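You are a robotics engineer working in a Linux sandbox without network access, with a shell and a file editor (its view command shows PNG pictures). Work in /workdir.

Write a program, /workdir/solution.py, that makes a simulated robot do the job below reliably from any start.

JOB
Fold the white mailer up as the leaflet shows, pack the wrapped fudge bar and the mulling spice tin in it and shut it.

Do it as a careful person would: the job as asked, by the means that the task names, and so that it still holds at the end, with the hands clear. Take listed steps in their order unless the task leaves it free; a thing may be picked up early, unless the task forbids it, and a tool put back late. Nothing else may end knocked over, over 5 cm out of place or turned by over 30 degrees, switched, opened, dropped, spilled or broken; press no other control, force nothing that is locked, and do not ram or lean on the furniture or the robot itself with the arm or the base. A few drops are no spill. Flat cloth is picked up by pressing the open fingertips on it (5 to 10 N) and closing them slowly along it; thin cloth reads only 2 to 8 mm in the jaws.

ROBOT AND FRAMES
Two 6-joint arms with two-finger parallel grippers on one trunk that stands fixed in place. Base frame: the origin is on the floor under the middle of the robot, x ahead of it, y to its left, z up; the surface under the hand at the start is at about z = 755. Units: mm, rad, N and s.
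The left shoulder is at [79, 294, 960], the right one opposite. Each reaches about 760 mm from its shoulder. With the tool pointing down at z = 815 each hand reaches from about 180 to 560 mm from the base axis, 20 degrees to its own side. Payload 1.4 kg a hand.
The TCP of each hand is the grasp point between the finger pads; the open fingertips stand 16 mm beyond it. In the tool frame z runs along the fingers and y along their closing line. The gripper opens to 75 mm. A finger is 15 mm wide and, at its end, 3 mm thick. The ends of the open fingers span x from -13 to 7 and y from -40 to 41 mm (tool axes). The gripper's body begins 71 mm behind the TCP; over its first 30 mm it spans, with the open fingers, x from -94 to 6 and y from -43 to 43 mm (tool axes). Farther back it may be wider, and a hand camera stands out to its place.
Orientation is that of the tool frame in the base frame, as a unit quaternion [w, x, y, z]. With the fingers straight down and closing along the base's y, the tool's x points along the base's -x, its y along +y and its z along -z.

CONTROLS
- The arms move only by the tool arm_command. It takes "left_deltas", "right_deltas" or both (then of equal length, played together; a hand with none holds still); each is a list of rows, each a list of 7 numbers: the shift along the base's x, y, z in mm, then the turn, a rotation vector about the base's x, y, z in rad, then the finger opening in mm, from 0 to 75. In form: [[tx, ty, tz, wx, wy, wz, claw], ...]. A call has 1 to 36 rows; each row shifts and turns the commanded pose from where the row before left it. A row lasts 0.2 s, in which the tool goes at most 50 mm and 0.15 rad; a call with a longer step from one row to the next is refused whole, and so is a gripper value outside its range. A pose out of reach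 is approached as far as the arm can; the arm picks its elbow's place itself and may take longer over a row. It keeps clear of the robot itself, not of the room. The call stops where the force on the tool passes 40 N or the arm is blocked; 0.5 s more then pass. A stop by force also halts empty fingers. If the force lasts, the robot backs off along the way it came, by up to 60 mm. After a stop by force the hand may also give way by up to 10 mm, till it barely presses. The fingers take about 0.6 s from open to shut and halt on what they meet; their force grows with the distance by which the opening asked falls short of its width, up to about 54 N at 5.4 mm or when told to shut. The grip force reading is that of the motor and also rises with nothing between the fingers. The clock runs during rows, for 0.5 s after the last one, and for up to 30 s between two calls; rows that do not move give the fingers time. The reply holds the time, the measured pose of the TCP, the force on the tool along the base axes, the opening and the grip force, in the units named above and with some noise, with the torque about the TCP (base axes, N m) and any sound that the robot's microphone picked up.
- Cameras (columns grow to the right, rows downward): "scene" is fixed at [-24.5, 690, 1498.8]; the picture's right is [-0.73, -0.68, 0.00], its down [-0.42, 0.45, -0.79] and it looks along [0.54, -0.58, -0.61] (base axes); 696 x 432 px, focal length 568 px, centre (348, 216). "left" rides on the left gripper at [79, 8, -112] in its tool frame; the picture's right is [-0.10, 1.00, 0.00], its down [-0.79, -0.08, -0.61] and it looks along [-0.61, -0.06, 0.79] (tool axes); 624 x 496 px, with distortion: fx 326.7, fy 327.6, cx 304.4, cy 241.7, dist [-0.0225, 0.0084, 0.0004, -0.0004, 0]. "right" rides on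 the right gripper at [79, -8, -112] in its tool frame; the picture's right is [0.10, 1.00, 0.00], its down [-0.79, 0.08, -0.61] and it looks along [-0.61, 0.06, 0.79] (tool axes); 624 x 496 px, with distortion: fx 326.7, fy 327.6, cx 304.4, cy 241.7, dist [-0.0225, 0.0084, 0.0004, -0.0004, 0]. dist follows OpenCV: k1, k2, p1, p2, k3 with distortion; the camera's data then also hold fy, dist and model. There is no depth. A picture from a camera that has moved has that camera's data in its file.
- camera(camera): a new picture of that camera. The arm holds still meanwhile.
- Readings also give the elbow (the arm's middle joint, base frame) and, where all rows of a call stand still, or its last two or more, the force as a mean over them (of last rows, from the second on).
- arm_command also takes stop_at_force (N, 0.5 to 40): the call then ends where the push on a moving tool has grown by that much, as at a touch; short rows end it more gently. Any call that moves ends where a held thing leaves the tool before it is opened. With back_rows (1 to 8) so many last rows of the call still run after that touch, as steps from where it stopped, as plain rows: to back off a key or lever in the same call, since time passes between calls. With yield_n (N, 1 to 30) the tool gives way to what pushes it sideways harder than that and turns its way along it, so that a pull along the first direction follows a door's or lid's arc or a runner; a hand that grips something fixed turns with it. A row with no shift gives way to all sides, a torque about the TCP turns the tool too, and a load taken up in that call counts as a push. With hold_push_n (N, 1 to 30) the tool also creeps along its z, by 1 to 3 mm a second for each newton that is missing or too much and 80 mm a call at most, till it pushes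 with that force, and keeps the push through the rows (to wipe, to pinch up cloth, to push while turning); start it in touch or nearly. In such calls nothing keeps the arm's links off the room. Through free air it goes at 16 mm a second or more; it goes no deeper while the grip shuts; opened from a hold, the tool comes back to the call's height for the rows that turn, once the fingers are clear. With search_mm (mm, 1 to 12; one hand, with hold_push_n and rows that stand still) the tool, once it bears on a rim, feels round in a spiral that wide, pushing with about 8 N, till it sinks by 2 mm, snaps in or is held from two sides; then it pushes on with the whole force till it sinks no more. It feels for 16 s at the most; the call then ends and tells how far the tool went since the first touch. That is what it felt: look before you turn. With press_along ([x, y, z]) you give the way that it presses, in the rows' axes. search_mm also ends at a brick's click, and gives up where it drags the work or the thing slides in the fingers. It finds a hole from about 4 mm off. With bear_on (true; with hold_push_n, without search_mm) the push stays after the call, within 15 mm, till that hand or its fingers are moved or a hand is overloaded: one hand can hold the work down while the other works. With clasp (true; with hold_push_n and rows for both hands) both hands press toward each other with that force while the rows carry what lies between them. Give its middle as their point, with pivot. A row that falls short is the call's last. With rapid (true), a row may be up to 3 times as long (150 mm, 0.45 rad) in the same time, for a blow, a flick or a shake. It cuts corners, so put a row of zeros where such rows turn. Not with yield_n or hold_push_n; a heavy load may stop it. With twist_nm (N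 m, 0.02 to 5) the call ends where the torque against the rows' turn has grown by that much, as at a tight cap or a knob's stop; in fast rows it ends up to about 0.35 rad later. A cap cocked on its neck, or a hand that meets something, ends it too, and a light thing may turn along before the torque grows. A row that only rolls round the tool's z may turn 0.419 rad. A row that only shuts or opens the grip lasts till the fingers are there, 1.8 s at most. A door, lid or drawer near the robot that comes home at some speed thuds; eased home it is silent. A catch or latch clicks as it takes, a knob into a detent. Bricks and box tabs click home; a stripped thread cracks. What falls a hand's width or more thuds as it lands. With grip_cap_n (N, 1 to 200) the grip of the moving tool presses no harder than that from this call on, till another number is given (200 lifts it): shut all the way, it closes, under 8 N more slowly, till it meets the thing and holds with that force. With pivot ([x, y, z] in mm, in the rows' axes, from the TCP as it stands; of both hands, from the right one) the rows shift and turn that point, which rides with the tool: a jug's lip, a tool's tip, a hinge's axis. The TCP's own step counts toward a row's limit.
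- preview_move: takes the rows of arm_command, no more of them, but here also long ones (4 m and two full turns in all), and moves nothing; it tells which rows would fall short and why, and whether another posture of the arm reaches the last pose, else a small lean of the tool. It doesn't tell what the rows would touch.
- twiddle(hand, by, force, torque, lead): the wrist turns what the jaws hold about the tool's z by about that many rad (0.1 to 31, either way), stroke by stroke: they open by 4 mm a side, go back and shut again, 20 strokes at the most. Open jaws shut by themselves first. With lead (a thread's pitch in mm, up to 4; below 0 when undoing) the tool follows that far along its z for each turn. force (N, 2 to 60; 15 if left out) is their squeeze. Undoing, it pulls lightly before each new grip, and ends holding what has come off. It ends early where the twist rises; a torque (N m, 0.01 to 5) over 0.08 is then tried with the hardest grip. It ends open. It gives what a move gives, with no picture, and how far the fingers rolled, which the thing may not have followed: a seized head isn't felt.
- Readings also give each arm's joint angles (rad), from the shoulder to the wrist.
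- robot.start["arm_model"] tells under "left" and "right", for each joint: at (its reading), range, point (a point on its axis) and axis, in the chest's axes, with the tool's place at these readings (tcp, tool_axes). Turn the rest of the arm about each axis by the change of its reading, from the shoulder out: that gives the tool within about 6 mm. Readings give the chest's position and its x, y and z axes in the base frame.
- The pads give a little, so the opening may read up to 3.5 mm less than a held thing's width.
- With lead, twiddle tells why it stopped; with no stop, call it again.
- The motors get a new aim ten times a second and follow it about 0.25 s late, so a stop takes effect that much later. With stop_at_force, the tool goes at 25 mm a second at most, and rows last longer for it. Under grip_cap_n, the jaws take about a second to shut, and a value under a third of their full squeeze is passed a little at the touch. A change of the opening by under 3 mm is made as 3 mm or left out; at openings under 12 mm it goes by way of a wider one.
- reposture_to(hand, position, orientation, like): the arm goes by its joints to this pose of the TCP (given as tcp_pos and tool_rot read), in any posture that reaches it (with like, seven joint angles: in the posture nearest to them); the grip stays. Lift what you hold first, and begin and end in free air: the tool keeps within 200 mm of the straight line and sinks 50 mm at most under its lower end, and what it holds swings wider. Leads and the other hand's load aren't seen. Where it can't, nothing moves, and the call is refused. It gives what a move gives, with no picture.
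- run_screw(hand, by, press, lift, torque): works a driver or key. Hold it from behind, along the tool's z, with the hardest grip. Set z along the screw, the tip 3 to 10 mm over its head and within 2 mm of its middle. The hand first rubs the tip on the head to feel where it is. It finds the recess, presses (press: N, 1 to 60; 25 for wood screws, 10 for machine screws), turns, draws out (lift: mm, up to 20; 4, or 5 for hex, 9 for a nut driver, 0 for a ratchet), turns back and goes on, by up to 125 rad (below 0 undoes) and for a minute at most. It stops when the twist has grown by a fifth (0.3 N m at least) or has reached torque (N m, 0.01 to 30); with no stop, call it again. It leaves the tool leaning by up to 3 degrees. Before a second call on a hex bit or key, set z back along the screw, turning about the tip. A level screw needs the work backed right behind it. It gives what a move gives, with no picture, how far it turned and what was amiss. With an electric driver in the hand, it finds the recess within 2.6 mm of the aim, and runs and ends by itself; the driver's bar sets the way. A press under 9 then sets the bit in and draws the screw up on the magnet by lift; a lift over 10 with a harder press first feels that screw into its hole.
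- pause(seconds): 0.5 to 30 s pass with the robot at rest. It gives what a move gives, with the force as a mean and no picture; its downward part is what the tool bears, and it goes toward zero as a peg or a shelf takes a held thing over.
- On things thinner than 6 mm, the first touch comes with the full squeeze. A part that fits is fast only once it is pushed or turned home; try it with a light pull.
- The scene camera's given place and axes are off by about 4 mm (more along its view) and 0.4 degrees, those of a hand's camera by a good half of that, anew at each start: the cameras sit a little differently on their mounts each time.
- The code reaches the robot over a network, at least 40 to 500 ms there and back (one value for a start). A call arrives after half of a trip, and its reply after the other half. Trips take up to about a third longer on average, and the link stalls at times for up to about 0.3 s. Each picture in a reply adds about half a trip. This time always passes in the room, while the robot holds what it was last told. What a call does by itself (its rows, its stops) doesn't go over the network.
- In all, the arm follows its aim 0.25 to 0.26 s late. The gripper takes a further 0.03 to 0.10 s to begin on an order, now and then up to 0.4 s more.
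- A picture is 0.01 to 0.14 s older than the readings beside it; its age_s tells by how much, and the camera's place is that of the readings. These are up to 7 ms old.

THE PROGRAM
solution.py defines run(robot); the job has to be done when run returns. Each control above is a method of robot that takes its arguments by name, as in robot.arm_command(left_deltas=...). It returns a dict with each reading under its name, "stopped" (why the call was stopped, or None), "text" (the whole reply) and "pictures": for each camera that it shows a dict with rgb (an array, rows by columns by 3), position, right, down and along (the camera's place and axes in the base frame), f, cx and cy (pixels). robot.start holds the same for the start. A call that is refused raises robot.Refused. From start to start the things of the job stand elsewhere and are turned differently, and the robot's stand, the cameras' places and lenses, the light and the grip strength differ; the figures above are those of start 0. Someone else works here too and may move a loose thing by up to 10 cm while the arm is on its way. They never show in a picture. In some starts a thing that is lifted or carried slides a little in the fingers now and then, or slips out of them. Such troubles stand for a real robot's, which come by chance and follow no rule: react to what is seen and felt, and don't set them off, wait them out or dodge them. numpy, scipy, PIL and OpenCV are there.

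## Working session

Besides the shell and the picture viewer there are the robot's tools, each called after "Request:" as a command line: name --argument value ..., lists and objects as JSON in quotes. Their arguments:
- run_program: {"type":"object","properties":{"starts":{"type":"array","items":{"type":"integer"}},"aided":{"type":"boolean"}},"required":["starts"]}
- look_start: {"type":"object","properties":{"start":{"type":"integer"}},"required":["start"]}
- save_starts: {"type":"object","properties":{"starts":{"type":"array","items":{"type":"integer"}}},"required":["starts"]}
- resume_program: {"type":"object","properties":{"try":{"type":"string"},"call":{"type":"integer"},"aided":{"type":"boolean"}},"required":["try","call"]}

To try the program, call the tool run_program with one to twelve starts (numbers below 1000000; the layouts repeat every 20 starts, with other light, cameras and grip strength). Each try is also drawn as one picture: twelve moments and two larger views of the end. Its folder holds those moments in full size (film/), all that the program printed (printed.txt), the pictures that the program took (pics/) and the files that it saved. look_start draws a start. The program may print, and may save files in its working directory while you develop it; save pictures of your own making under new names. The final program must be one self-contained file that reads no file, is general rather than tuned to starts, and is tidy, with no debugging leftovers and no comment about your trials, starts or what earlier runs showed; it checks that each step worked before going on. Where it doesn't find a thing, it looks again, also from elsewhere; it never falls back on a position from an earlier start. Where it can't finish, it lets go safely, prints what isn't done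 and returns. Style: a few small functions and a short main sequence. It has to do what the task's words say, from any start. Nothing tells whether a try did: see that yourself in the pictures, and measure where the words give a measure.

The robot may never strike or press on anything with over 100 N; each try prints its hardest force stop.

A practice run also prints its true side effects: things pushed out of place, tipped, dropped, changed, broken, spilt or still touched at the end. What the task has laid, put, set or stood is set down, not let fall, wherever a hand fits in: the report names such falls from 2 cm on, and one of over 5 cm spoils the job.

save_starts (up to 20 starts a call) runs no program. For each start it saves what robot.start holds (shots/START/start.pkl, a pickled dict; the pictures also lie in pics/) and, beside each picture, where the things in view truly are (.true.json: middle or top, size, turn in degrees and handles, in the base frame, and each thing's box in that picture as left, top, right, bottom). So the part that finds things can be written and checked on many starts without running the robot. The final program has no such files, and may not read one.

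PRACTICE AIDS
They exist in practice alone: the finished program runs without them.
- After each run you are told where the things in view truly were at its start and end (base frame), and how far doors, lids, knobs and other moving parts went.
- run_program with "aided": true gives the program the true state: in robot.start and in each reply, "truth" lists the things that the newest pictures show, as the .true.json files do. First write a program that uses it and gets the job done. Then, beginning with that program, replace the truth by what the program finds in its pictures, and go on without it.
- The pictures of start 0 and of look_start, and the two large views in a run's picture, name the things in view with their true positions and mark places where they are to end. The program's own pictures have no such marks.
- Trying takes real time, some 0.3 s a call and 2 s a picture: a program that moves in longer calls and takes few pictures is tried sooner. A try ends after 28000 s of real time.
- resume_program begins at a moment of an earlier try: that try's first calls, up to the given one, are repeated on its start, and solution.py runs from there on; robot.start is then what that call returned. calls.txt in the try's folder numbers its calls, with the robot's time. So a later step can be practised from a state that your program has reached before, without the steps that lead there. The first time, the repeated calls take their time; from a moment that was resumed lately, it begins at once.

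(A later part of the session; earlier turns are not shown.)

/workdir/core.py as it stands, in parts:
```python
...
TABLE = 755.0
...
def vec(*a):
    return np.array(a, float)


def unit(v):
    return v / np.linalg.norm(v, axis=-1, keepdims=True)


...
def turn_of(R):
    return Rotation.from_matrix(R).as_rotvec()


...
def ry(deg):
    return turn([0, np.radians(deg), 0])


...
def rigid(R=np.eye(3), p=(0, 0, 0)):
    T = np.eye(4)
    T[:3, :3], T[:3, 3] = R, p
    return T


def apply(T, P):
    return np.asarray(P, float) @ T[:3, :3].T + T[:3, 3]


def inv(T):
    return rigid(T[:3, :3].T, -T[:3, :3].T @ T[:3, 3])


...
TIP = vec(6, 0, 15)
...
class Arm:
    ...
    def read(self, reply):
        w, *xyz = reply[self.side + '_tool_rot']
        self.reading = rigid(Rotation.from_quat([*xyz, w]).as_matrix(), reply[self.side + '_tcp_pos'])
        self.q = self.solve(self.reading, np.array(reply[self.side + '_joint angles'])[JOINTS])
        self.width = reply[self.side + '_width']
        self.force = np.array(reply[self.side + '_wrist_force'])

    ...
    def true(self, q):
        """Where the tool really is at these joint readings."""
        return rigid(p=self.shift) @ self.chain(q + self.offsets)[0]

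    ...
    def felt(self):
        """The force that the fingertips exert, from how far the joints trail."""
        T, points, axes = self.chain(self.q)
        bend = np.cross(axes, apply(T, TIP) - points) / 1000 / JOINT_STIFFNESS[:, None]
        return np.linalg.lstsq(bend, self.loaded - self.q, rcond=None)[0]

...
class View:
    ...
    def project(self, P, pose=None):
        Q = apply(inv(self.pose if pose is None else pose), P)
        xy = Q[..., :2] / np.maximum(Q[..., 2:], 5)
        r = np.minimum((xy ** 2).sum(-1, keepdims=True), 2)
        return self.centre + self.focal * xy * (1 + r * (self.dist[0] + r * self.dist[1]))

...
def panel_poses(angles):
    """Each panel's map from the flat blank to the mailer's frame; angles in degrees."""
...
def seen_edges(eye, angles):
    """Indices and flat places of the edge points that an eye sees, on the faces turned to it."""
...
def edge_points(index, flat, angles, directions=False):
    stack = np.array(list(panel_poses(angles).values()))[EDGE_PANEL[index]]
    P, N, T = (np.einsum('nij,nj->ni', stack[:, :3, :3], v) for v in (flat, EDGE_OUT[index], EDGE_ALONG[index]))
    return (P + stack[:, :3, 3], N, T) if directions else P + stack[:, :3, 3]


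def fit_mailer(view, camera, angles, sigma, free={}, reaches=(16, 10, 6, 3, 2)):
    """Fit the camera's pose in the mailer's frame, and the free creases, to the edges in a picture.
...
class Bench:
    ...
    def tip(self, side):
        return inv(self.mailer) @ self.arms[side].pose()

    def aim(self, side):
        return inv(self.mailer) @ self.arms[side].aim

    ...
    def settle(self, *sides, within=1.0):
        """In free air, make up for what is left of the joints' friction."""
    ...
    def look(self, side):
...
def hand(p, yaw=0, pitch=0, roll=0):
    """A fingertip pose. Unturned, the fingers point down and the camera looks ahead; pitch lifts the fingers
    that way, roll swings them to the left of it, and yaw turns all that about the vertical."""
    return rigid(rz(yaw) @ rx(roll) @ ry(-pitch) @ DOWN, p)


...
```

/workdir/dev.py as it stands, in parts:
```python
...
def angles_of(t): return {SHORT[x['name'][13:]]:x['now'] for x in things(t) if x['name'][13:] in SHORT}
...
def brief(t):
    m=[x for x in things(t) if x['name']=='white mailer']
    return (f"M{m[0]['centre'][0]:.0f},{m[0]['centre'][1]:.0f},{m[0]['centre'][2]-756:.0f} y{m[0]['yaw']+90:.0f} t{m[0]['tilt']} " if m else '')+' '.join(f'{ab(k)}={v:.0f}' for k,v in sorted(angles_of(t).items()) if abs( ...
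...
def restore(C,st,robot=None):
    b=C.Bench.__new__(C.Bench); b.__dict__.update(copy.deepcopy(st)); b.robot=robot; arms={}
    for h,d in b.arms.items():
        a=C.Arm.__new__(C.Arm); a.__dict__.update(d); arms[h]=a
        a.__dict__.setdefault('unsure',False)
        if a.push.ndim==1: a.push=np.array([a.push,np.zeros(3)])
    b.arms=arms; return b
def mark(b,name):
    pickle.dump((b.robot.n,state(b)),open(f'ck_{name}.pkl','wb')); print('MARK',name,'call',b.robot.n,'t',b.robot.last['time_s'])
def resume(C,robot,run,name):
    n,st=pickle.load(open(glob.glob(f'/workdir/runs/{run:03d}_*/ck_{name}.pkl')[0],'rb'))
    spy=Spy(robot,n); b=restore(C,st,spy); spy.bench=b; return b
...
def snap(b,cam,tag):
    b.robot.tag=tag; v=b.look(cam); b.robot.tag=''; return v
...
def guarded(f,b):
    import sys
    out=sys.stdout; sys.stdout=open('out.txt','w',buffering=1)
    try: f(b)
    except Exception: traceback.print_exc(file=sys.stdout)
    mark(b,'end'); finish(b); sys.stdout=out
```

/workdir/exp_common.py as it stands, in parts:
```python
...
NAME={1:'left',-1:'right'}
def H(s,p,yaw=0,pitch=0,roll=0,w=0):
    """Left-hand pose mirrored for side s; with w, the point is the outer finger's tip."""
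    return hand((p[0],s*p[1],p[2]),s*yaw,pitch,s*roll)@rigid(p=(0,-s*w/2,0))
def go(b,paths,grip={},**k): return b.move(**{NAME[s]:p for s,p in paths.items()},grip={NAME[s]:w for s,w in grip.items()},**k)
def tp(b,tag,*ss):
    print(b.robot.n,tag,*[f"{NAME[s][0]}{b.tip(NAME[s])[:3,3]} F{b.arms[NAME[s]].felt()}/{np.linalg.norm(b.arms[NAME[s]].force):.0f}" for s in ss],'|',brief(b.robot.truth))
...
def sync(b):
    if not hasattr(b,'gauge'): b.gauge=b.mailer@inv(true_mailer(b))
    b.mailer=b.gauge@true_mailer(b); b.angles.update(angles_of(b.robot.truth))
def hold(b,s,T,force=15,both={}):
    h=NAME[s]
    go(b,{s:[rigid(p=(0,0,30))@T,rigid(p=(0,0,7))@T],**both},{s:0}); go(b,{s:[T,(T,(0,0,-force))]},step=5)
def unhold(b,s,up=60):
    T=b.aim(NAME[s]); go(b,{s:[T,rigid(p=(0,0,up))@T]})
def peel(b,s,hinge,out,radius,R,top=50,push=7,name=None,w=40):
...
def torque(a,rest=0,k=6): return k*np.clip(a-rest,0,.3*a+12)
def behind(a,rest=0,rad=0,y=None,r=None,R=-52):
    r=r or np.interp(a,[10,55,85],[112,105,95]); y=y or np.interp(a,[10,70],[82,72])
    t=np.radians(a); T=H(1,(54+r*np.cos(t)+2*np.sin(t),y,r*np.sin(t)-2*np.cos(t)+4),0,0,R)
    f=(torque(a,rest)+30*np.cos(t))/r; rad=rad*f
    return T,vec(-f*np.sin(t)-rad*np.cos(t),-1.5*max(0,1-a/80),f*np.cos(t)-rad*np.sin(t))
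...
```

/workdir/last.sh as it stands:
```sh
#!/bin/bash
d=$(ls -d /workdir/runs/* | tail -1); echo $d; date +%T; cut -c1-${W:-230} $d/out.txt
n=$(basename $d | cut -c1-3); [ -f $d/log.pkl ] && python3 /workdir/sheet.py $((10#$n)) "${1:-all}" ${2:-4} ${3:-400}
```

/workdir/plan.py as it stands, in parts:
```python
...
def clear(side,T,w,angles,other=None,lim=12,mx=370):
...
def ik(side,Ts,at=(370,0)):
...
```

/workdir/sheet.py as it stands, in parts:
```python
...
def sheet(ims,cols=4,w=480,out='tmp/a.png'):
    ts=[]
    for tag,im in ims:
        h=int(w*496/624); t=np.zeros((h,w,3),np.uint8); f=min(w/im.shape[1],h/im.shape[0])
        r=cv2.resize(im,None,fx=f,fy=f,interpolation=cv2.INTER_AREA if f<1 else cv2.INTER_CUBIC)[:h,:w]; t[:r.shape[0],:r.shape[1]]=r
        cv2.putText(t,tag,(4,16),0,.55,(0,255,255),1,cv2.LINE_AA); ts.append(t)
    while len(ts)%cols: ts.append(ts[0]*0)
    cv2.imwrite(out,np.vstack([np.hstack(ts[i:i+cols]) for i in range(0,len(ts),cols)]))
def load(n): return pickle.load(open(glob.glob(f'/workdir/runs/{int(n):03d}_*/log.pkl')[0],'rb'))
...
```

View /workdir/start0/pics/000_scene.png

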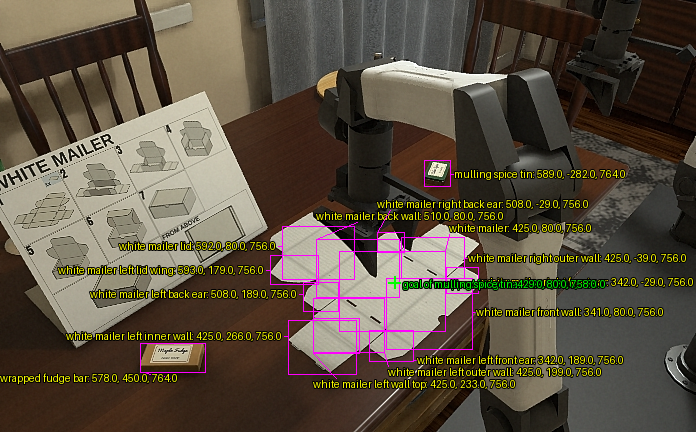

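```bash
cd /workdir; python3 - <<'E'
import json
t=json.load(open('shots/1/pics/000_scene.true.json')) if __import__('os').path.exists('shots/1/pics/000_scene.true.json') else None
import glob; print(glob.glob('shots/1/*')+glob.glob('shots/1/pics/*'))
if t:
    for x in (t['things'] if isinstance(t,dict) else t):
        if 'right' not in x['name']: print({k:v for k,v in x.items() if k not in('box',)})
E
cat runs/028*/out.txt | cut -c1-200; cat runs/029*/out.txt | cut -c1-200; cat sheet.py
```

```text
['shots/1/start.pkl', 'shots/1/pics', 'shots/1/pics/000_scene.png', 'shots/1/pics/000_left.json', 'shots/1/pics/000_left.png', 'shots/1/pics/000_scene.json', 'shots/1/pics/000_scene.true.json', 'shots/1/pics/000_right.true.json', 'shots/1/pics/000_right.png', 'shots/1/pics/000_left.true.json', 'shots/1/pics/000_right.json']
{'name': 'white mailer', 'centre': [325.0, 80.0, 756.0], 'size': [176.0, 108.0, 3.0], 'yaw': -90.0, 'tilt': 0, 'foot_top_z': [755.0, 758.0]}
{'name': 'wrapped fudge bar', 'centre': [493.0, 380.0, 764.0], 'size': [92.0, 46.0, 18.0], 'yaw': 13.0, 'tilt': 0, 'foot_top_z': [755.0, 773.0]}
{'name': 'white mailer inside', 'top': [329.0, 80.0, 758.0], 'size': [132.0, 81.0], 'yaw': -90.0}
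{'name': 'mulling spice tin', 'centre': [490.0, -304.0, 764.0], 'size': [81.0, 49.0, 18.0], 'yaw': -168.0, 'tilt': 0, 'foot_top_z': [755.0, 773.0]}
{'name': 'white mailer left inner wall', 'centre': [325.0, 266.0, 756.0], 'handles': [[325.0, 288.0, 756.0]], 'moves': 'turns', 'axis': [1.0, 0.0, 0.0], 'pivot': [325.0, 236.0, 756.0], 'now': 0.0, 'shut_open': [90.0, 0.0]}
{'name': 'white mailer left wall top', 'centre': [325.0, 233.0, 756.0], 'moves': 'turns', 'axis': [1.0, 0.0, 0.0], 'pivot': [325.0, 229.0, 756.0], 'now': 0.0, 'shut_open': [90.0, 0.0]}
{'name': 'white mailer left front ear', 'centre': [242.0, 189.0, 756.0], 'handles': [[246.0, 207.0, 756.0]], 'moves': 'turns', 'axis': [1.0, 0.0, 0.0], 'pivot': [240.0, 165.0, 756.0], 'now': -0.0, 'shut_open': [90.0, 0.0]}
{'name': 'white mailer left outer wall', 'centre': [325.0, 199.0, 756.0], 'moves': 'turns', 'axis': [1.0, 0.0, 0.0], 'pivot': [325.0, 168.0, 756.0], 'now': -0.0, 'shut_open': [90.0, 0.0]}
{'name': 'white mailer left back ear', 'centre': [408.0, 189.0, 756.0], 'handles': [[404.0, 207.0, 756.0]], 'moves': 'turns', 'axis': [1.0, 0.0, 0.0], 'pivot': [410.0, 165.0, 756.0], 'now': 0.0, 'shut_open': [90.0, 0.0]}
58 in l[166.5  82.8   5.7] F[ 0.1 -1.3 -0.3] | M315,33,0 y1 t0 LW=51
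59 10 l[161.9  81.8  17.2] F[ 0.  -0.7  0.9] | M315,33,0 y1 t0 back=5 LW=53 lid=1
60 25 l[151.5  82.7  39.5] F[-0.5 -1.   2. ] | M315,33,0 y1 t0 back=16 LW=52 lid=6
61 40 l[140.7  83.3  60. ] F[-1.4 -2.1  2.6] | M315,33,0 y1 t0 back=28 LW=51 lid=6
62 55 l[122.9  83.2  79.2] F[-2.2 -3.4  1.5] | M315,33,0 y1 t0 back=43 LW=46 lid=6
63 70 l[95.5 76.7 90.2] F[-2.5 -2.6  1.2] | M315,33,0 y1 t0 back=64 LW=30 lid=6
64 85 l[69.2 76.8 94.7] F[-2.4 -4.  -0.7] | M315,33,0 y1 t0 back=80 LW=28 lid=6
66 down l[128.4  71.4  80.4] F[-0.  -2.2 -0. ] | M315,33,0 y1 t0 back=52 LW=35 lid=3
69 held l[128.6  71.1  80.5] F[-0.  -2.2  0. ] | M291,17,1 y4 t0 back=42 LW=28 lid=2 RI=1 RT=-1
MARK half call 69 t 111.7
70 70 l[85.9 69.6 93.7] F[-0.9 -0.2  0.6] | M291,17,1 y4 t0 back=56 LW=33 lid=3 RI=1 RT=-1
71 85 l[59.6 70.7 93.6] F[-1.3 -0.3  0. ] | M291,17,1 y4 t0 back=69 LW=28 lid=3 RI=1 RT=-1
72 100 l[39.8 72.  93.5] F[-1.6 -1.7 -1. ] | M290,17,1 y4 t0 back=79 LW=28 lid=3 RI=1 RT=-1 RW=-2
74 115 l[ 4.1 72.9 81.7] F[ 0.1 -0.6  0.3] | M288,17,9 y5 t4 back=80 LW=28 lid=3 RFE=2 RI=2 RO=2 RT=1
75 130 l[-16.2  72.8  69.8] F[ 0.  -0.2 -0.2] | M288,18,6 y5 t3 back=79 LW=27 lid=4 RFE=2 RI=1 RO=2
76 142 l[-27.9  73.7  54.9] F[ 0.5 -1.1 -0.5] | M288,18,4 y5 t2 back=79 LW=27 RFE=2 RI=1 RO=2 RT=-1
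78 off l[ 98.4 170.4  96.2] F[ 0.3 -0.4 -0.5] | M288,18,1 y5 t0 back=38 LW=27 lid=1 RFE=1 RI=1 RT=-1 RW=2
MARK end call 79 t 127.4
58 in l[167.8  82.6   5.4] F[-0.3 -0.9 -0.1] | M315,33,0 y1 t0 LW=51
59 up l[61.1 77.3 96.4] F[-3.1 -2.2 -0.4] | M315,33,0 y1 t0 back=86 LW=27 lid=4
60 down l[149.5 174.3  57.5] F[-0.3  0.2 -0. ] | M315,33,0 y1 t0 back=37 LW=26 lid=1
64 dragged l[ 46.2 132.3   6.6] F[ 1.4  0.7 -4.3] r[  57.7 -134.1    4.8] F[ 0.2 -0.7 -3.1] | M366,32,0 y1 t0 back=33
66 dragged | M366,32,1 y1 t0 LW=25
MARK dragged call 66 t 112.8
  STOP 76 stopped in row 1 (left hand): the force on the tool passed its limit at 40 N (the readings are from after the stop); the commanded pose is now the measured one
76 pressed 65.6 0.1 l[-83.1  54.3   6.7] F[0. 0. 0.] | M366,32,0 y1 t0 back=33
77 20 w61.8 0.0 l[-82.1  52.3  16.1] F[ -2.8  -0.5 -22.3] | M366,32,1 y1 t0 back=33
78 38 w61.3 0.1 l[-75.9  52.1  24.6] F[ -1.8  -0.4 -21.7] | M366,32,1 y1 t0 back=33
81 off l[-89.7  46.8  58.1] F[1.5 0.7 2.7] | M366,32,0 y1 t0 back=33
MARK peeled call 81 t 133.9
  STOP 85 stopped in row 3 (left hand): the force on the tool passed its limit at 40 N (the readings are from after the stop); the commanded pose is now the measured one
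86 front 40 l[-59.8  56.3  32.8] F[-0.9  1.   3. ] | M367,32,1 y1 t0 back=33
87 front 60 l[-45.6  58.4  46.3] F[-0.8  0.9  2.7] | M367,32,1 y1 t0 back=33
88 front 90 l[-10.2  59.   56.8] F[-0.7  0.6  2. ] | M367,32,1 y1 t0 back=33
90 front 110 l[13.4 61.4 53.9] F[-0.6  0.3  1.6] | M367,32,1 y1 t0 back=33
91 front 130 l[21.  65.9 38.6] F[-0.6  0.4  2. ] | M367,32,1 y1 t0 back=33
92 front 145 l[18.7 70.9 23.7] F[-0.7  0.4  1.8] | M367,32,1 y1 t0 back=33
94 front off l[-65.6  65.3  97.7] F[-0.5  0.2  1.3] | M367,32,1 y1 t0 back=33
MARK end call 95 t 158.9
import sys,pickle,cv2,numpy as np,glob
def sheet(ims,cols=4,w=480,out='tmp/a.png'):
    ts=[]
    for tag,im in ims:
        h=int(w*496/624); t=np.zeros((h,w,3),np.uint8); f=min(w/im.shape[1],h/im.shape[0])
        r=cv2.resize(im,None,fx=f,fy=f,interpolation=cv2.INTER_AREA if f<1 else cv2.INTER_CUBIC)[:h,:w]; t[:r.shape[0],:r.shape[1]]=r
        cv2.putText(t,tag,(4,16),0,.55,(0,255,255),1,cv2.LINE_AA); ts.append(t)
    while len(ts)%cols: ts.append(ts[0]*0)
    cv2.imwrite(out,np.vstack([np.hstack(ts[i:i+cols]) for i in range(0,len(ts),cols)]))
def load(n): return pickle.load(open(glob.glob(f'/workdir/runs/{int(n):03d}_*/log.pkl')[0],'rb'))
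if __name__=='__main__':
    log=load(sys.argv[1]); idx=eval(sys.argv[2]) if len(sys.argv)>2 and sys.argv[2]!='all' else range(len(log))
    sheet([(f"{i} {log[i]['cam']} {log[i]['tag']}",log[i]['pic']['rgb'][...,::-1].copy()) for i in idx],*map(int,sys.argv[3:]))
```

```bash
cd /workdir; cat >> exp_common.py <<'E'
def on(name,point,angles):
    T=panel_poses(angles)[name]; return apply(T,point),T[:3,2],T[:3,0]
def back_pt(a,rest=0,y=70,gain=1):
    r=np.interp(a,[35,90],[100,80]); M=torque(a,rest)*gain
    p,n,u=on('lid',(54+r,y,-2.5),{'back':a,'lid':M*(r-61)/r/5.4})
    return H(1,p,0,0,-52),M/r*(n-u*np.interp(a,[70,95],[.35,0]))
def bear(b,s):
    h=NAME[s]; go(b,{s:[(b.aim(h),b.mailer[:3,:3].T@b.arms[h].felt())]})
E
cat > solution.py <<'E'
import sys; sys.path.insert(0,'/workdir')
from exp_common import *
def main(b):
    s=1; R=-52
    unhold(b,-1); hold(b,-1,H(-1,(-10,30,3),-80,35),15)
    go(b,{s:[H(s,(170,160,30),0,0,R),H(s,(170,142,9),0,0,R)]},{s:0}); b.settle('left')
    go(b,{s:[H(s,(170,130,5),0,0,R),(H(s,(168,84,5),0,0,R),(0,-s*2,0))]},step=6); tp(b,'in',s)
    go(b,{s:[behind(a) for a in range(5,97,7)]},step=8); tp(b,'up',s)
    go(b,{s:[behind(a,50,y=76) for a in(85,75,65,55,45)]+[behind(33,50,y=76)[0]]},step=12); tp(b,'down',s)
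    unhold(b,-1,90); go(b,{-1:[H(-1,(0,195,90),-90,38)]})
    T=H(-1,(5,192,3),-90,38); go(b,{-1:[rigid(p=(0,0,7))@T]},{-1:75}); go(b,{-1:[T,(T,(0,0,-22))]},step=5); tp(b,'held',-1); mark(b,'half')
    rest=42; last=35
    for a in(65,90,115,130,143):
        go(b,{s:[back_pt(x,rest) for x in np.linspace(last,a,4)]},step=8); last=a; tp(b,f'back {a} {back_pt(a,rest)[0][:3,3]}',s)
    bear(b,s); tp(b,'bear',s); snap(b,'scene','over')
    go(b,{s:[back_pt(x,85) for x in(130,115,100,85)]+[back_pt(68,85)[0]]},step=10); tp(b,'off',s)
    go(b,{s:[back_pt(68,85,170)[0]]}); tp(b,'out',s); b.robot.pause(seconds=10); tp(b,'wait',s)
    unhold(b,-1); snap(b,'scene','end'); tp(b,'end')
def run(robot): guarded(main,resume(C,robot,27,'wing'))
E
```

```text
(no output)
```

Request:
resume_program --try "027_start1" --call 50 --aided true

```text
start 1: the program ran to its end; ended at 141 s after 26 calls; force stops 0; side effects: none; picture: runs/032_start1/film.png
truly, at the start (base frame, mm): white mailer middle [325.0, 80.0, 756.0], turned -90.0 degrees; wrapped fudge bar middle [493.0, 380.0, 764.0], turned 13.0 degrees; white mailer inside top [329.0, 80.0, 758.0], turned -90.0 degrees; mulling spice tin middle [490.0, -304.0, 764.0], turned -168.0 degrees; white mailer left inner wall middle [325.0, 266.0, 756.0], turned to 0.0 degrees (shut 90.0, open 0.0); white mailer left wall top middle [325.0, 233.0, 756.0], turned to 0.0 degrees (shut 90.0, open 0.0); white mailer right inner wall middle [325.0, -106.0, 756.0], turned to 0.0 degrees (shut 90.0, open 0.0); white mailer left front ear middle [242.0, 189.0, 756.0], turned to -0.0 degrees (shut 90.0, open 0.0); white mailer left outer wall middle [325.0, 199.0, 756.0], turned to -0.0 degrees (shut 90.0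, open 0.0); white mailer right wall top middle [325.0, -73.0, 756.0], turned to 0.0 degrees (shut 90.0, open 0.0); white mailer left back ear middle [408.0, 189.0, 756.0], turned to 0.0 degrees (shut 90.0, open 0.0); white mailer right outer wall middle [325.0, -39.0, 756.0], turned to -0.0 degrees (shut 90.0, open 0.0)
truly, at the end (base frame, mm): white mailer middle [314.0, 32.0, 757.0], turned -89.0 degrees; wrapped fudge bar middle [493.0, 380.0, 764.0], turned 13.0 degrees; white mailer inside top [318.0, 32.0, 758.0], turned -89.0 degrees; mulling spice tin middle [490.0, -304.0, 764.0], turned -168.0 degrees; white mailer right inner wall middle [317.0, -154.0, 756.0], turned to 0.5 degrees (shut 90.0, open 0.0); white mailer left lid wing middle [384.0, 130.0, 869.0], turned to 25.5 degrees (shut 90.0, open 0.0); white mailer right wall top middle [317.0, -121.0, 757.0], turned to -0.5 degrees (shut 90.0, open 0.0); white mailer left back ear middle [374.0, 142.0, 785.0], turned to -1.1 degrees (shut 90.0, open 0.0); white mailer right outer wall middle [316.0, -87.0, 757.0], turned to 0.0 degrees (shut 90.0, open 0.0); white mailer right back ear middle [377.0, -76.0, 785.0], turned to -1.1 degrees (shut 90.0, open 0.0); white mailer right lid wing middle [396.0, -66.0, 867.0], turned to 0.1 degrees (shut 90.0, open 0.0); white mailer left inner wall middle [311.0, 218.0, 757.0], turned to -0.0 degrees (shut 90.0, open 0.0); white mailer left wall top middle [311.0, 185.0, 757.0], turned to 0.2 degrees (shut 90.0, open 0.0); white mailer left outer wall middle [312.0, 151.0, 756.0], turned to 0.0 degrees (shut 90.0, open 0.0); white mailer right front ear middle [233.0, -78.0, 757.0], turned to 0.8 degrees (shut 90.0, open 0.0); white mailer lid middle [395.0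, 33.0, 867.0], turned to 1.3 degrees (shut 90.0, open 0.0)
truly, parts that move: white mailer left inner wall turns from 90 (shut) to 0 (open) degrees: 0 at the start, 0 to 0 on the way, -0 at the end; white mailer left wall top turns from 90 (shut) to 0 (open) degrees: 0 at the start, 0 to 0.2 on the way, 0.2 at the end; white mailer right inner wall turns from 90 (shut) to 0 (open) degrees: 0 at the start, 0 to 0.5 on the way, 0.5 at the end; white mailer left front ear turns from 90 (shut) to 0 (open) degrees: -0 at the start, -0 to -0 on the way, 0 at the end; white mailer left outer wall turns from 90 (shut) to 0 (open) degrees: -0 at the start, -0 to -0 on the way, 0 at the end; white mailer right wall top turns from 90 (shut) to 0 (open) degrees: 0 at the start, -0.5 to 0 on the way, -0.5 at the end; white mailer left back ear turns from 90 (shut) to 0 (open) degrees: 0 at the start, -9.4 to 0.2 on the way, -1.1 at the end; white mailer right outer wall turns from 90 (shut) to 0 (open) degrees: -0 at the start, -0.1 to 0.8 on the way, 0 at the end
```

```bash
cd /workdir; ./last.sh all 2 560
```

```text
/workdir/runs/032_start1
20:24:27
58 in l[168.5  83.8   5.5] F[-0.3 -1.3 -0.4]/5 | M315,33,0 y1 t0 LW=50
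59 up l[56.8 77.2 96.6] F[-4.4 -1.9 -0.7]/7 | M315,33,0 y1 t0 back=89 flap=-2 LW=27
60 down l[147.1  76.1  61.4] F[ 0.1 -0.4  0.1]/4 | M315,33,0 y1 t0 back=45 flap=-1 LW=27 lid=2
64 held r[   0.5 -194.4   -0. ] F[ -0.   -0.1 -20.7]/25 | M314,32,1 y1 t0 back=44 flap=-1 LW=27 lid=1
MARK half call 64 t 109.8
65 back 65 [91.8 70.  82.5] l[88.2 69.9 81. ] F[-0.9  0.3 -0. ]/5 | M314,32,2 y1 t1 back=68 flap=-1 LW=26 lid=2 RFE=1 RO=1
66 back 90 [54.5 70.  81.9] l[50.1 69.8 81.6] F[-2.1 -0.1 -0.7]/4 | M314,32,1 y1 t0 back=94 flap=-1 LW=26 lid=2 RFE=1
67 back 115 [19.9 70.  74.3] l[13.4 71.4 69.6] F[-1.6  0.3 -1. ]/3 | M314,32,1 y1 t0 back=123 LW=26 lid=2
68 back 130 [ 1.9 70.  62.8] l[-0.8 71.9 58.8] F[-2.  -0.  -1.9]/4 | M314,32,1 y1 t0 back=135 LBE=-1 LW=26 lid=3 RBE=-1
69 back 143 [-10.7  70.   49.2] l[-4.3 69.8 51.9] F[-2.5 -0.9 -5.1]/7 | M314,32,0 y1 t0 back=139 LBE=-5 LW=26 lid=7 RBE=-5
70 bear l[-7. 70. 50.] F[-2.9 -1.3 -5.5]/7 | M314,32,0 y1 t0 back=141 LBE=-9 LW=26 lid=7 RBE=-9
72 off l[90.7 69.9 82. ] F[ 0.1 -0.1 -0.2]/4 | M314,32,1 y1 t0 back=76 flap=-1 LBE=-1 LW=26 lid=1 RBE=-1 RFE=1
73 out l[ 91.2 170.2  82.5] F[ 0.2 -0.5 -0.4]/3 | M314,32,1 y1 t0 LBE=-1 LW=26 lid=1 RBE=-1 RFE=1
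74 wait l[ 91.2 170.2  82.5] F[ 0.2 -0.5 -0.4]/3 | M314,32,1 y1 t0 LBE=-1 LW=26 lid=1 RBE=-1 RFE=1
76 end | M314,32,1 y1 t0 LBE=-1 LW=26 lid=1 RBE=-1 RFE=1
MARK end call 76 t 140.1
```

View /workdir/tmp/a.png

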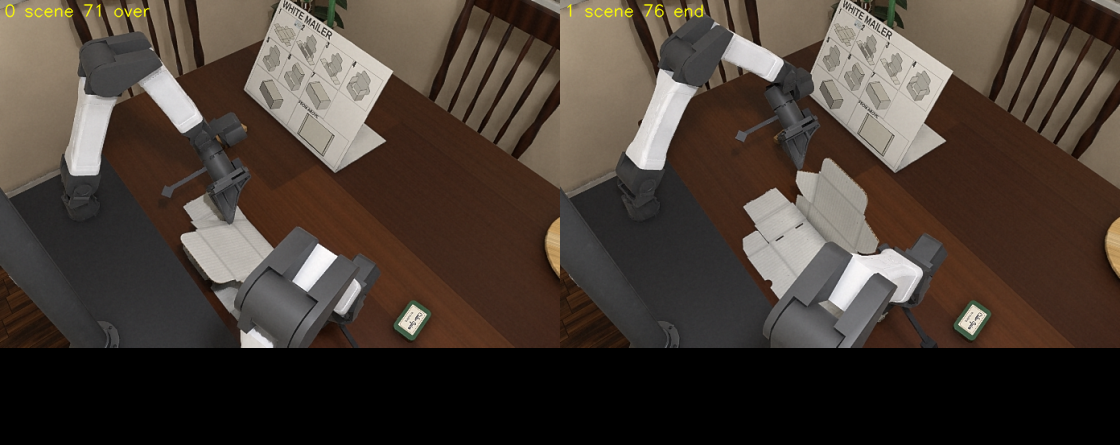

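```bash
cd /workdir; cat > solution.py <<'E'
import sys; sys.path.insert(0,'/workdir')
from exp_common import *
def main(b):
    s=1; g=.75
    def cyc(top,dwell,rest,lo,F=0):
        go(b,{s:[back_pt(x,rest,gain=g) for x in np.linspace(lo,top,12)]},step=12)
        if F: T,f=back_pt(top,rest,gain=g); go(b,{s:[(T,f+unit(f)*F)]})
        tp(b,f'top {top}',s)
        if dwell: b.robot.pause(seconds=dwell); tp(b,'dwelt',s)
        go(b,{s:[back_pt(x,85,gain=g) for x in(top-10,115,100,85)]+[back_pt(55,85)[0]]},step=10); tp(b,'off',s)
    cyc(130,0,42,35); cyc(130,25,70,55); cyc(130,0,70,55); cyc(152,0,70,55,4); cyc(160,0,70,55,8)
    b.robot.pause(seconds=25); tp(b,'wait',s)
def run(robot): guarded(main,resume(C,robot,32,'half'))
E
```

```text
(no output)
```

Request:
resume_program --try "032_start1" --call 64 --aided true

```text
start 1: the program ran to its end; ended at 206 s after 14 calls; force stops 0; side effects: gift box right inner is still touched; picture: runs/033_start1/film.png
truly, at the start (base frame, mm): white mailer middle [325.0, 80.0, 756.0], turned -90.0 degrees; wrapped fudge bar middle [493.0, 380.0, 764.0], turned 13.0 degrees; white mailer inside top [329.0, 80.0, 758.0], turned -90.0 degrees; mulling spice tin middle [490.0, -304.0, 764.0], turned -168.0 degrees; white mailer left inner wall middle [325.0, 266.0, 756.0], turned to 0.0 degrees (shut 90.0, open 0.0); white mailer left wall top middle [325.0, 233.0, 756.0], turned to 0.0 degrees (shut 90.0, open 0.0); white mailer right inner wall middle [325.0, -106.0, 756.0], turned to 0.0 degrees (shut 90.0, open 0.0); white mailer left front ear middle [242.0, 189.0, 756.0], turned to -0.0 degrees (shut 90.0, open 0.0); white mailer left outer wall middle [325.0, 199.0, 756.0], turned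 to -0.0 degrees (shut 90.0, open 0.0); white mailer right wall top middle [325.0, -73.0, 756.0], turned to 0.0 degrees (shut 90.0, open 0.0); white mailer left back ear middle [408.0, 189.0, 756.0], turned to 0.0 degrees (shut 90.0, open 0.0); white mailer right outer wall middle [325.0, -39.0, 756.0], turned to -0.0 degrees (shut 90.0, open 0.0)
truly, at the end (base frame, mm): white mailer middle [313.0, 32.0, 757.0], turned -89.0 degrees; wrapped fudge bar middle [493.0, 380.0, 764.0], turned 13.0 degrees; white mailer inside top [317.0, 32.0, 758.0], turned -89.0 degrees; mulling spice tin middle [490.0, -304.0, 764.0], turned -168.0 degrees; white mailer right inner wall middle [317.0, -154.0, 756.0], turned to 0.5 degrees (shut 90.0, open 0.0); white mailer right wall top middle [316.0, -121.0, 756.0], turned to -0.5 degrees (shut 90.0, open 0.0); white mailer left lid wing middle [366.0, 130.0, 871.0], turned to 25.4 degrees (shut 90.0, open 0.0); white mailer right outer wall middle [316.0, -87.0, 757.0], turned to -0.0 degrees (shut 90.0, open 0.0); white mailer left back ear middle [371.0, 142.0, 785.0], turned to -7.7 degrees (shut 90.0, open 0.0); white mailer lid middle [377.0, 33.0, 870.0], turned to 1.4 degrees (shut 90.0, open 0.0); white mailer right back ear middle [376.0, -75.0, 785.0], turned to -7.7 degrees (shut 90.0, open 0.0); white mailer back wall middle [370.0, 33.0, 787.0], turned to 84.4 degrees (shut 90.0, open 0.0); white mailer right front ear middle [232.0, -78.0, 757.0], turned to 0.6 degrees (shut 90.0, open 0.0); white mailer tuck flap middle [384.0, 33.0, 948.0], turned to -1.1 degrees (shut 90.0, open 0.0); white mailer right lid wing middle [379.0, -66.0, 870.0], turned to 0.1 degrees (shut 90.0, open 0.0); white mailer left outer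 wall middle [311.0, 151.0, 757.0], turned to 0.0 degrees (shut 90.0, open 0.0)
truly, parts that move: white mailer left inner wall turns from 90 (shut) to 0 (open) degrees: 0 at the start, 0 to 0 on the way, -0 at the end; white mailer left wall top turns from 90 (shut) to 0 (open) degrees: 0 at the start, 0 to 0.2 on the way, 0.2 at the end; white mailer right inner wall turns from 90 (shut) to 0 (open) degrees: 0 at the start, 0 to 0.5 on the way, 0.5 at the end; white mailer left front ear turns from 90 (shut) to 0 (open) degrees: -0 at the start, -0 to -0 on the way, 0 at the end; white mailer left outer wall turns from 90 (shut) to 0 (open) degrees: -0 at the start, -0 to -0 on the way, 0 at the end; white mailer right wall top turns from 90 (shut) to 0 (open) degrees: 0 at the start, -0.5 to 0 on the way, -0.5 at the end; white mailer left back ear turns from 90 (shut) to 0 (open) degrees: 0 at the start, -19.7 to 0.2 on the way, -7.7 at the end; white mailer right outer wall turns from 90 (shut) to 0 (open) degrees: -0 at the start, -0.1 to 0.1 on the way, -0 at the end
```

```bash
cd /workdir; ./last.sh all 2 560 2>&1 | grep -v -i -e Traceback -e '^  File' -e '^    '
```

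```text
/workdir/runs/033_start1
20:29:08
65 top 130 l[ 0.8 71.7 60.5] F[-1.9  0.1 -1.2]/3 | M314,32,1 y1 t0 back=134 LW=26 lid=2
66 off l[110.6  69.3  76.7] F[ 0.2 -0.3 -0.3]/4 | M314,32,1 y1 t0 back=64 flap=-1 LW=26 lid=1 RFE=1
67 top 130 l[ 1.1 71.3 59.8] F[-1.5  0.3 -0.9]/4 | M314,32,1 y1 t0 back=135 LW=26 lid=2
68 dwelt l[ 1.1 71.3 59.8] F[-1.5  0.3 -0.9]/4 | M314,32,1 y1 t0 back=135 LW=26 lid=2
69 off l[111.4  68.9  75.3] F[-0.   0.4  0.1]/3 | M314,32,1 y1 t0 back=78 flap=-1 LW=26 lid=1 RFE=1
70 top 130 l[-1.1 71.8 59.6] F[-1.2 -0.  -1.2]/4 | M314,32,1 y1 t0 back=135 LBE=-1 LW=26 lid=2 RBE=-1
71 off l[111.4  69.4  75.4] F[ 0.3 -0.1 -0.1]/5 | M314,32,1 y1 t0 back=78 flap=-1 LBE=-1 LW=26 lid=1 RBE=-1 RFE=1
73 top 152 l[-6.5 67.2 44.4] F[-3.2  0.2 -8.4]/10 | M314,32,0 y1 t0 back=144 LBE=-14 LW=26 lid=7 RBE=-14
74 off l[111.8  69.   74.8] F[0.1 0.3 0.2]/3 | M313,32,1 y1 t0 back=82 flap=-1 LBE=-3 LW=26 lid=1 RBE=-3 RFE=1
76 top 160 l[-7.4 65.5 38.8] F[ -3.   -0.8 -14.5]/14 | M313,32,0 y1 t0 back=146 LBE=-20 LW=26 lid=7 RBE=-20
77 off l[111.9  69.6  74.8] F[ 0.5 -0.3 -0. ]/5 | M313,32,1 y1 t0 back=84 flap=-1 LBE=-8 LW=26 lid=1 RBE=-8 RFE=1
78 wait l[111.9  69.6  74.8] F[ 0.5 -0.3 -0. ]/5 | M313,32,1 y1 t0 back=84 flap=-1 LBE=-8 LW=25 lid=1 RBE=-8 RFE=1
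MARK end call 78 t 206.2
ValueError: need at least one array to concatenate
```

```bash
cd /workdir; cat >> exp_common.py <<'E'
def drag2(b,goal,force=5,y=170):
    Ts={s:H(s,(-15,y,3),-90,22) for s in(1,-1)}
    go(b,{s:[rigid(p=(0,0,50))@T,rigid(p=(0,0,7))@T] for s,T in Ts.items()},{s:0 for s in Ts})
    D=inv(b.mailer)@goal; F=vec(0,0,-force); G=F+.45*force*unit(D[:3,3])
    go(b,{s:[T,(T,F),(T,G),(D@T,G),(D@T,F/2)] for s,T in Ts.items()},step=12); tp(b,'dragged',*Ts)
    go(b,{s:[D@T,rigid(p=(0,0,70))@D@T] for s,T in Ts.items()}); sync(b)
def wait(b,t):
    while t>0: b.robot.pause(seconds=min(30,t)); t-=30
def front_pt(a,rest=0,y=45,gap=0,dz=0):
    f=np.interp(a,[80,100],[0,1]); M=.75*torque(a,rest)
    e=on('front',(-116,y,0),{'front':a})[0]+(-4-gap+3,0,-12+dz); e[2]=max(e[2],3)
    p,n,u=on('front',(-104,y,-2),{'front':a})
    Fe=vec(min(5,M/62/np.sin(np.radians(a))),0,0)
    return H(1,e*(1-f)+p*f,-90,25,0)if 0 else rigid(ry(-np.interp(a,[20,100],[25,10]))@H(1,(0,0,0),-90,25)[:3,:3],e*(1-f)+p*f),Fe*(1-f)+f*n*M/50
E
cat > solution.py <<'E'
import sys; sys.path.insert(0,'/workdir')
from exp_common import *
def main(b):
    s=1; g=.7
    go(b,{s:[back_pt(x,42,gain=g) for x in np.linspace(35,130,12)]},step=12); tp(b,'top',s); wait(b,90)
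    go(b,{s:[back_pt(x,85,gain=g) for x in(120,110,100,85)]+[back_pt(65,85)[0]]},step=10); tp(b,'off',s)
    go(b,{s:[back_pt(65,85,190)[0],H(1,(40,220,110),-45,15,-25)]}); unhold(b,-1); sync(b)
    drag2(b,rigid(p=(395,20,TABLE))); mark(b,'back')
    go(b,{1:[hand((-90,60,90),-90,10)]}); snap(b,'left','front')
    hold(b,-1,H(-1,(-5,25,3),-90,35),20)
    peel(b,1,(-54,35),(-1,0),62,hand((0,0,0),-90,-5,0),push=8); tp(b,'peeled',1); sync(b); mark(b,'peeled')
    r=b.angles['front']
    if r>8:
        go(b,{1:[front_pt(r,r,gap=12,dz=40)[0],front_pt(r,r,gap=12)[0]]},{1:0}); b.settle('left'); last=r
        for a in(45,70,100):
            go(b,{1:[front_pt(x,r) for x in np.linspace(last,a,4)]},step=6); last=a; tp(b,f'front {a}',1)
        snap(b,'scene','front')
def run(robot): guarded(main,resume(C,robot,32,'half'))
E
python3 - <<'E'
import sys; sys.path.insert(0,'/workdir')
from exp_common import *
from plan import *
A={'back':85,'left wing':26}
for a in(20,45,70,100,135):
    T=front_pt(a,20)[0]; print(a,T[:3,3],T[:3,2],clear('left',T,0,{**A,'front':a},('right',H(-1,(-5,25,3),-90,35),0),mx=385),ik('left',[T],(385,20)))
print(clear('right',H(-1,(-5,25,3),-90,35),0,A,mx=385),ik('right',[H(-1,(-5,25,3),-90,35)],(385,20)))
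print(clear('left',H(1,(-15,170,3),-90,22),0,A))
E
```

```text
20 [-113.8   45.     9.3] [ 0.4 -0.4 -0.8] tip+1/front:2 body/robot:14 body/other body:60 ['q[ 57  14 152 -20  95 -40]']
45 [-99.9  45.   32.3] [ 0.3 -0.4 -0.8] tip+1/front:1 body/robot:39 body/other body:40 ['q[ 52   9 146  -7  89 -43]']
70 [-77.6  45.   47.2] [ 0.2 -0.4 -0.9] tip+1/front:0 body/other body:22 ['q[ 46  10 137   4  83 -46]']
100 [-48.8  45.   51.3] [ 0.2 -0.4 -0.9] tip+1/front:1 fin+1/other body:6 ['q[ 40  16 127  14  77 -50]']
135 [-21.1  45.   39.3] [ 0.2 -0.4 -0.9] tip-1/front:1 fin-1/other body:1 ['q[ 37  21 122  14  76 -52]']
 ['q[ 36  37 109  12  62 -49]']
body/left wing:10
```

```bash
cd /workdir; ls runs/025*; for r in runs/0{20,21,22,23,24,25,26}*; do echo $r; grep -h "peel" $r/solution.py 2>/dev/null | cut -c1-200; grep -h "^peel" $r/out.txt | cut -c1-260; done
```

```text
calls.txt
ck_end.pkl
film
film.png
log.pkl
out.txt
pics
printed.txt
solution.py
runs/020_start1
runs/021_start1
runs/022_start1
runs/023_start1
    pinch_peel(b,1,(-54,45),(-1,0),62,-90,0,45)
    pinch_peel(b,1,(54,108),(1,0),60,-90,0,45,gap=4)
runs/024_start1
    pinch_peel(b,1,(54,108),(1,0),60,-90,0,(6,),gap=4,wait=6)
    pinch_peel(b,1,(54,106),(1,0),60,-90,-12,(6,),gap=4,wait=6)
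    pinch_peel(b,1,(54,106),(1,0),60,-90,-12,(6,),gap=4,wait=6,cap=16,press=28)
    pinch_peel(b,1,(54,106),(1,0),60,-90,-12,(45,),gap=4,wait=2,cap=12,press=22)
runs/025_start1
    pinch_peel(b,1,(176,77.3),(0,1),53.7,0,10,(8,16,24,32,40))
runs/026_start1
    pinch_peel(b,1,(54,106),(1,0),60,-90,-12,(10,20,30,40,50,58,65),gap=4,back=9,cap=14,press=26)
```

```bash
cd /workdir; for r in runs/01[0-9]*; do echo $r; grep -h "peel(" $r/solution.py 2>/dev/null | grep -v def | cut -c1-200; grep -h "^peel" $r/out.txt 2>/dev/null| cut -c1-220; done
```

```text
runs/010_start1
runs/011_start1
runs/012_start1
runs/013_start1
runs/014_start1
runs/015_start1
runs/016_start1
runs/017_start1
runs/018_start1
    peel(b,s,(176,s*77.3),(0,s),54,H(s,(0,0,0),0,20,-14))
peel slip | [-2.2  6.8  2.4]   | [-1.6  5.  -3.1]  RW=14 | [ 1.3 27.  10.2]  RW=2
peel ok | [-1.5  7.   2.2]  RW=2 | [-1.2  5.3 -2.4]  RW=16 | [-0.9  3.8 -1.2]  RW=34 | [-0.6 -1.2 -5.1]  RW=44 | [-0.  -0.4 -3.2]  RW=18
runs/019_start1
```

```bash
cd /workdir; sed -i 's/def front_pt(a,rest=0,y=45/def front_pt(a,rest=0,y=52/; s/@H(1,(0,0,0),-90,25)\[:3,:3\]/@H(1,(0,0,0),-90,32)[:3,:3]/' exp_common.py
python3 - <<'E'
import re
s=open('/workdir/solution.py').read()
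s=s.replace("H(-1,(-5,25,3),-90,35)","H(-1,(0,35,3),-90,38)").replace("peel(b,1,(-54,35),(-1,0),62,hand((0,0,0),-90,-5,0),push=8)","peel(b,1,(-54,30),(-1,0),62,hand((0,0,0),-90,5,-15),push=8,w=24)")
open('/workdir/solution.py','w').write(s)
import sys; sys.path.insert(0,'/workdir')
from exp_common import *
from plan import *
A={'back':85,'left wing':26}
T=hand((-116,30,1),-90,5,-15); print(T[:3,2],T[:3,1]); print(clear('left',T@rigid(p=(0,12,0)),24,A,('right',H(-1,(0,35,3),-90,38),0),mx=385),ik('left',[T],(385,20)))
T=hand((-116,30,1),-90,5,15); print(T[:3,2],T[:3,1])
E
```

```text
[-0.3 -0.1 -1. ] [ 1.   0.  -0.3]
motor/other body:-11 ['q[ 48  40 101  45  76 -42]']
[ 0.3 -0.1 -1. ] [1.  0.  0.3]
```

```bash
cd /workdir; sed -i 's/hand((0,0,0),-90,5,-15)/hand((0,0,0),-90,5,17)/' solution.py
```

```text
(no output)
```

Request:
resume_program --try "032_start1" --call 64 --aided true

```text
start 1: the program ran to its end; ended at 271 s after 40 calls; force stops 0; side effects: gift box is still touched; picture: runs/034_start1/film.png
truly, at the start (base frame, mm): white mailer middle [325.0, 80.0, 756.0], turned -90.0 degrees; wrapped fudge bar middle [493.0, 380.0, 764.0], turned 13.0 degrees; white mailer inside top [329.0, 80.0, 758.0], turned -90.0 degrees; mulling spice tin middle [490.0, -304.0, 764.0], turned -168.0 degrees; white mailer left inner wall middle [325.0, 266.0, 756.0], turned to 0.0 degrees (shut 90.0, open 0.0); white mailer left wall top middle [325.0, 233.0, 756.0], turned to 0.0 degrees (shut 90.0, open 0.0); white mailer right inner wall middle [325.0, -106.0, 756.0], turned to 0.0 degrees (shut 90.0, open 0.0); white mailer left front ear middle [242.0, 189.0, 756.0], turned to -0.0 degrees (shut 90.0, open 0.0); white mailer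 left outer wall middle [325.0, 199.0, 756.0], turned to -0.0 degrees (shut 90.0, open 0.0); white mailer right wall top middle [325.0, -73.0, 756.0], turned to 0.0 degrees (shut 90.0, open 0.0); white mailer left back ear middle [408.0, 189.0, 756.0], turned to 0.0 degrees (shut 90.0, open 0.0); white mailer right outer wall middle [325.0, -39.0, 756.0], turned to -0.0 degrees (shut 90.0, open 0.0)
truly, at the end (base frame, mm): white mailer middle [380.0, 14.0, 756.0], turned -93.0 degrees; wrapped fudge bar middle [493.0, 380.0, 764.0], turned 13.0 degrees; white mailer inside top [384.0, 14.0, 758.0], turned -93.0 degrees; mulling spice tin middle [490.0, -304.0, 764.0], turned -168.0 degrees; white mailer front wall middle [296.0, 18.0, 756.0], turned to 0.0 degrees (shut 90.0, open 0.0); white mailer back wall middle [444.0, 10.0, 786.0], turned to 71.6 degrees (shut 90.0, open 0.0); white mailer right outer wall middle [374.0, -105.0, 757.0], turned to 0.6 degrees (shut 90.0, open 0.0); white mailer right back ear middle [438.0, -98.0, 784.0], turned to -0.1 degrees (shut 90.0, open 0.0); white mailer left front ear middle [303.0, 127.0, 757.0], turned to 0.2 degrees (shut 90.0, open 0.0); white mailer right front ear middle [292.0, -90.0, 757.0], turned to 0.7 degrees (shut 90.0, open 0.0); white mailer right wall top middle [372.0, -139.0, 757.0], turned to -0.1 degrees (shut 90.0, open 0.0); white mailer lid middle [470.0, 9.0, 864.0], turned to 0.1 degrees (shut 90.0, open 0.0); white mailer right lid wing middle [465.0, -90.0, 865.0], turned to 0.1 degrees (shut 90.0, open 0.0); white mailer right inner wall middle [370.0, -172.0, 758.0], turned to 0.1 degrees (shut 90.0, open 0.0); white mailer left outer wall middle [387.0, 133.0, 757.0], turned to 0.2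 degrees (shut 90.0, open 0.0); white mailer left back ear middle [449.0, 119.0, 784.0], turned to -0.1 degrees (shut 90.0, open 0.0)
truly, parts that move: white mailer left inner wall turns from 90 (shut) to 0 (open) degrees: 0 at the start, 0 to 0.2 on the way, 0.1 at the end; white mailer left wall top turns from 90 (shut) to 0 (open) degrees: 0 at the start, -0.1 to 0.2 on the way, -0.1 at the end; white mailer right inner wall turns from 90 (shut) to 0 (open) degrees: 0 at the start, 0 to 0.5 on the way, 0.1 at the end; white mailer left front ear turns from 90 (shut) to 0 (open) degrees: -0 at the start, -0 to 0.2 on the way, 0.2 at the end; white mailer left outer wall turns from 90 (shut) to 0 (open) degrees: -0 at the start, -0 to 0.3 on the way, 0.2 at the end; white mailer right wall top turns from 90 (shut) to 0 (open) degrees: 0 at the start, -0.5 to 0 on the way, -0.1 at the end; white mailer left back ear turns from 90 (shut) to 0 (open) degrees: 0 at the start, -0.1 to 0.2 on the way, -0.1 at the end; white mailer right outer wall turns from 90 (shut) to 0 (open) degrees: -0 at the start, -0 to 0.6 on the way, 0.6 at the end
```

```bash
cd /workdir; W=400 ./last.sh all 2 560
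```

```text
/workdir/runs/034_start1
20:35:04
65 top l[ 0.9 71.7 61.4] F[-1.4 -0.9 -1.5]/3 | M314,32,1 y1 t0 back=134 LW=26 lid=2
69 off l[95.8 69.7 80.4] F[ 0.6 -0.4 -0.2]/5 | M313,32,1 y1 t0 back=78 flap=-1 LW=25 lid=1
73 dragged l[ 51.9 151.2   5.2] F[ 2.7 -0.7 -7.2]/5 r[  57.8 -189.1    2.6] F[-0.  -0.3 -2. ]/2 | M372,15,1 y0 t0 LW=25
MARK back call 74 t 224.6
peel slip | [7.4 2.5 5.8]  back=72 RFE=1 | [ 37.  -10.2  16.4]  back=72 RFE=1
peel slip | [ 9.3 -2.4  6. ]  back=72 RFE=1 | [34.9 -8.1 15.6]  back=72 RFE=1
peel slip | [10.9  1.   6.3]  back=72 RFE=1 | [ 37.4 -10.1  16.3]  back=72 RFE=1
peel slip | [12.8 -0.2  6.3]  back=72 RFE=1 RO=1 | [36.9 -9.6 17.1]  back=72 RFE=1 RO=1
104 peeled l[-99.7  28.   42.8] F[ 0.4  0.1 -1.2]/3 | M380,14,0 y-3 t0 back=72 RFE=1 RO=1
MARK peeled call 104 t 270.7
MARK end call 104 t 270.7
```

View /workdir/tmp/a.png

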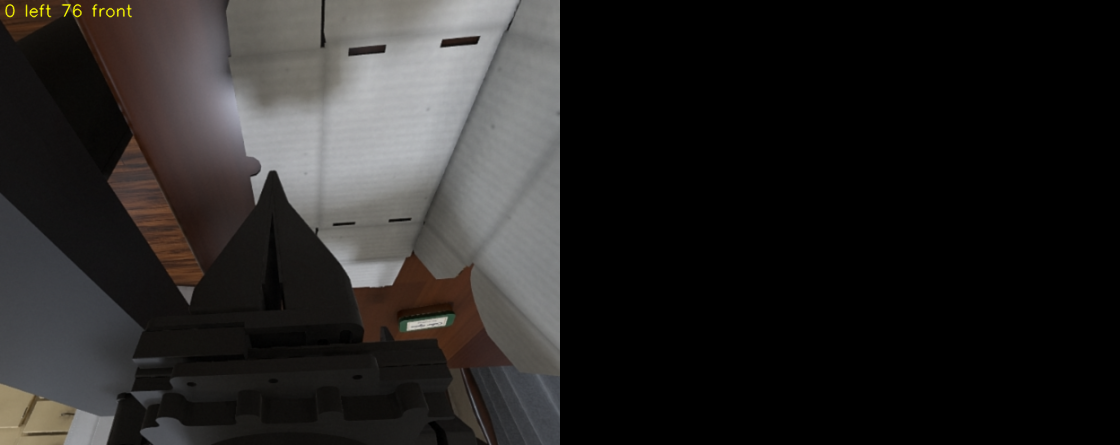

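```bash
cd /workdir; cat > chk.py <<'E'
"""chk.py run idx: camera-based tip pose against the modelled one."""
import sys; sys.path.insert(0,'/workdir')
from exp_common import *
from sheet import load, sheet
class R:
    def __init__(s,p): s.p=p
    def camera(s,camera): return {'pictures':{camera:s.p}}
def draw(v,cam,ang):
    im=v.rgb[...,::-1].copy(); idx,flat=seen_edges(cam[:3,3],ang)
    for u in v.project(edge_points(idx,flat,ang),cam): cv2.circle(im,tuple(int(x) for x in u),1,(0,0,255),-1)
    return im
if __name__=='__main__':
    log=load(sys.argv[1]); ims=[]
    for i in eval(sys.argv[2]):
        e=log[i]; b=restore(C,e['state'],R(e['pic'])); h=e['cam']; v=b.look(h); ang={**b.angles,**angles_of(e['truth'])}
        cam,a2,n,sd=fit_mailer(v,inv(b.mailer)@v.pose,ang,[8,8,6,2,2,2],{k:5 for k,x in ang.items() if abs(x)>3})
        S=cam@inv(b.arms[h].mount)@rigid(p=TIP); M=b.tip(h)
        print(i,e['tag'],'model',M[:3,3],'seen-model',(S-M)[:3,3],np.degrees(turn_of(S[:3,:3]@M[:3,:3].T)),n,sd,{k:round(a2[k]-ang[k],1) for k in ang if a2[k]!=ang[k]},brief(e['truth']))
        ims.append((e['tag'],draw(v,cam,a2)))
    sheet(ims,min(3,len(ims)),520)
E
python3 chk.py 34 [0]; python3 chk.py 31 "[0,1]"; grep -n "" runs/034*/calls.txt | sed -n 78,86p | cut -c1-250
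```

```text
0 76 front model [-89.   59.6  90.4] seen-model [-1.7  1.5 -2.8] [-0.   0.3  0.3] 178 [0.8 0.5 0.9 0.2 0.4 0.1 5.  0.5] {'back': np.float64(-6.4)} M374,14,0 y0 t0 LW=25
0 68 front model [-70.4  62.5  89.6] seen-model [-0.7  2.  -3.1] [-0.1  0.3 -0.2] 197 [0.9 0.5 0.7 0.2 0.4 0.1 5.  0.8] {'back': np.float64(-1.3)} M366,32,1 y1 t0 back=33
1 79 top model [-73.1  50.5  24.6] seen-model [-0.5  2.8 -0.5] [ 1.1  0.2 -0.4] 102 [0.4 0.3 0.7 0.3 0.5 0.2 5.  5. ] {} M365,31,0 y1 t0 back=33
78:78 231.2 s arm_command
79:79 232.8 s arm_command
80:80 233.8 s arm_command
81:81 234.7 s arm_command
82:82 235.7 s arm_command
83:83 237.9 s arm_command
84:84 240.6 s arm_command
85:85 242.0 s arm_command
86:86 243.1 s arm_command
```

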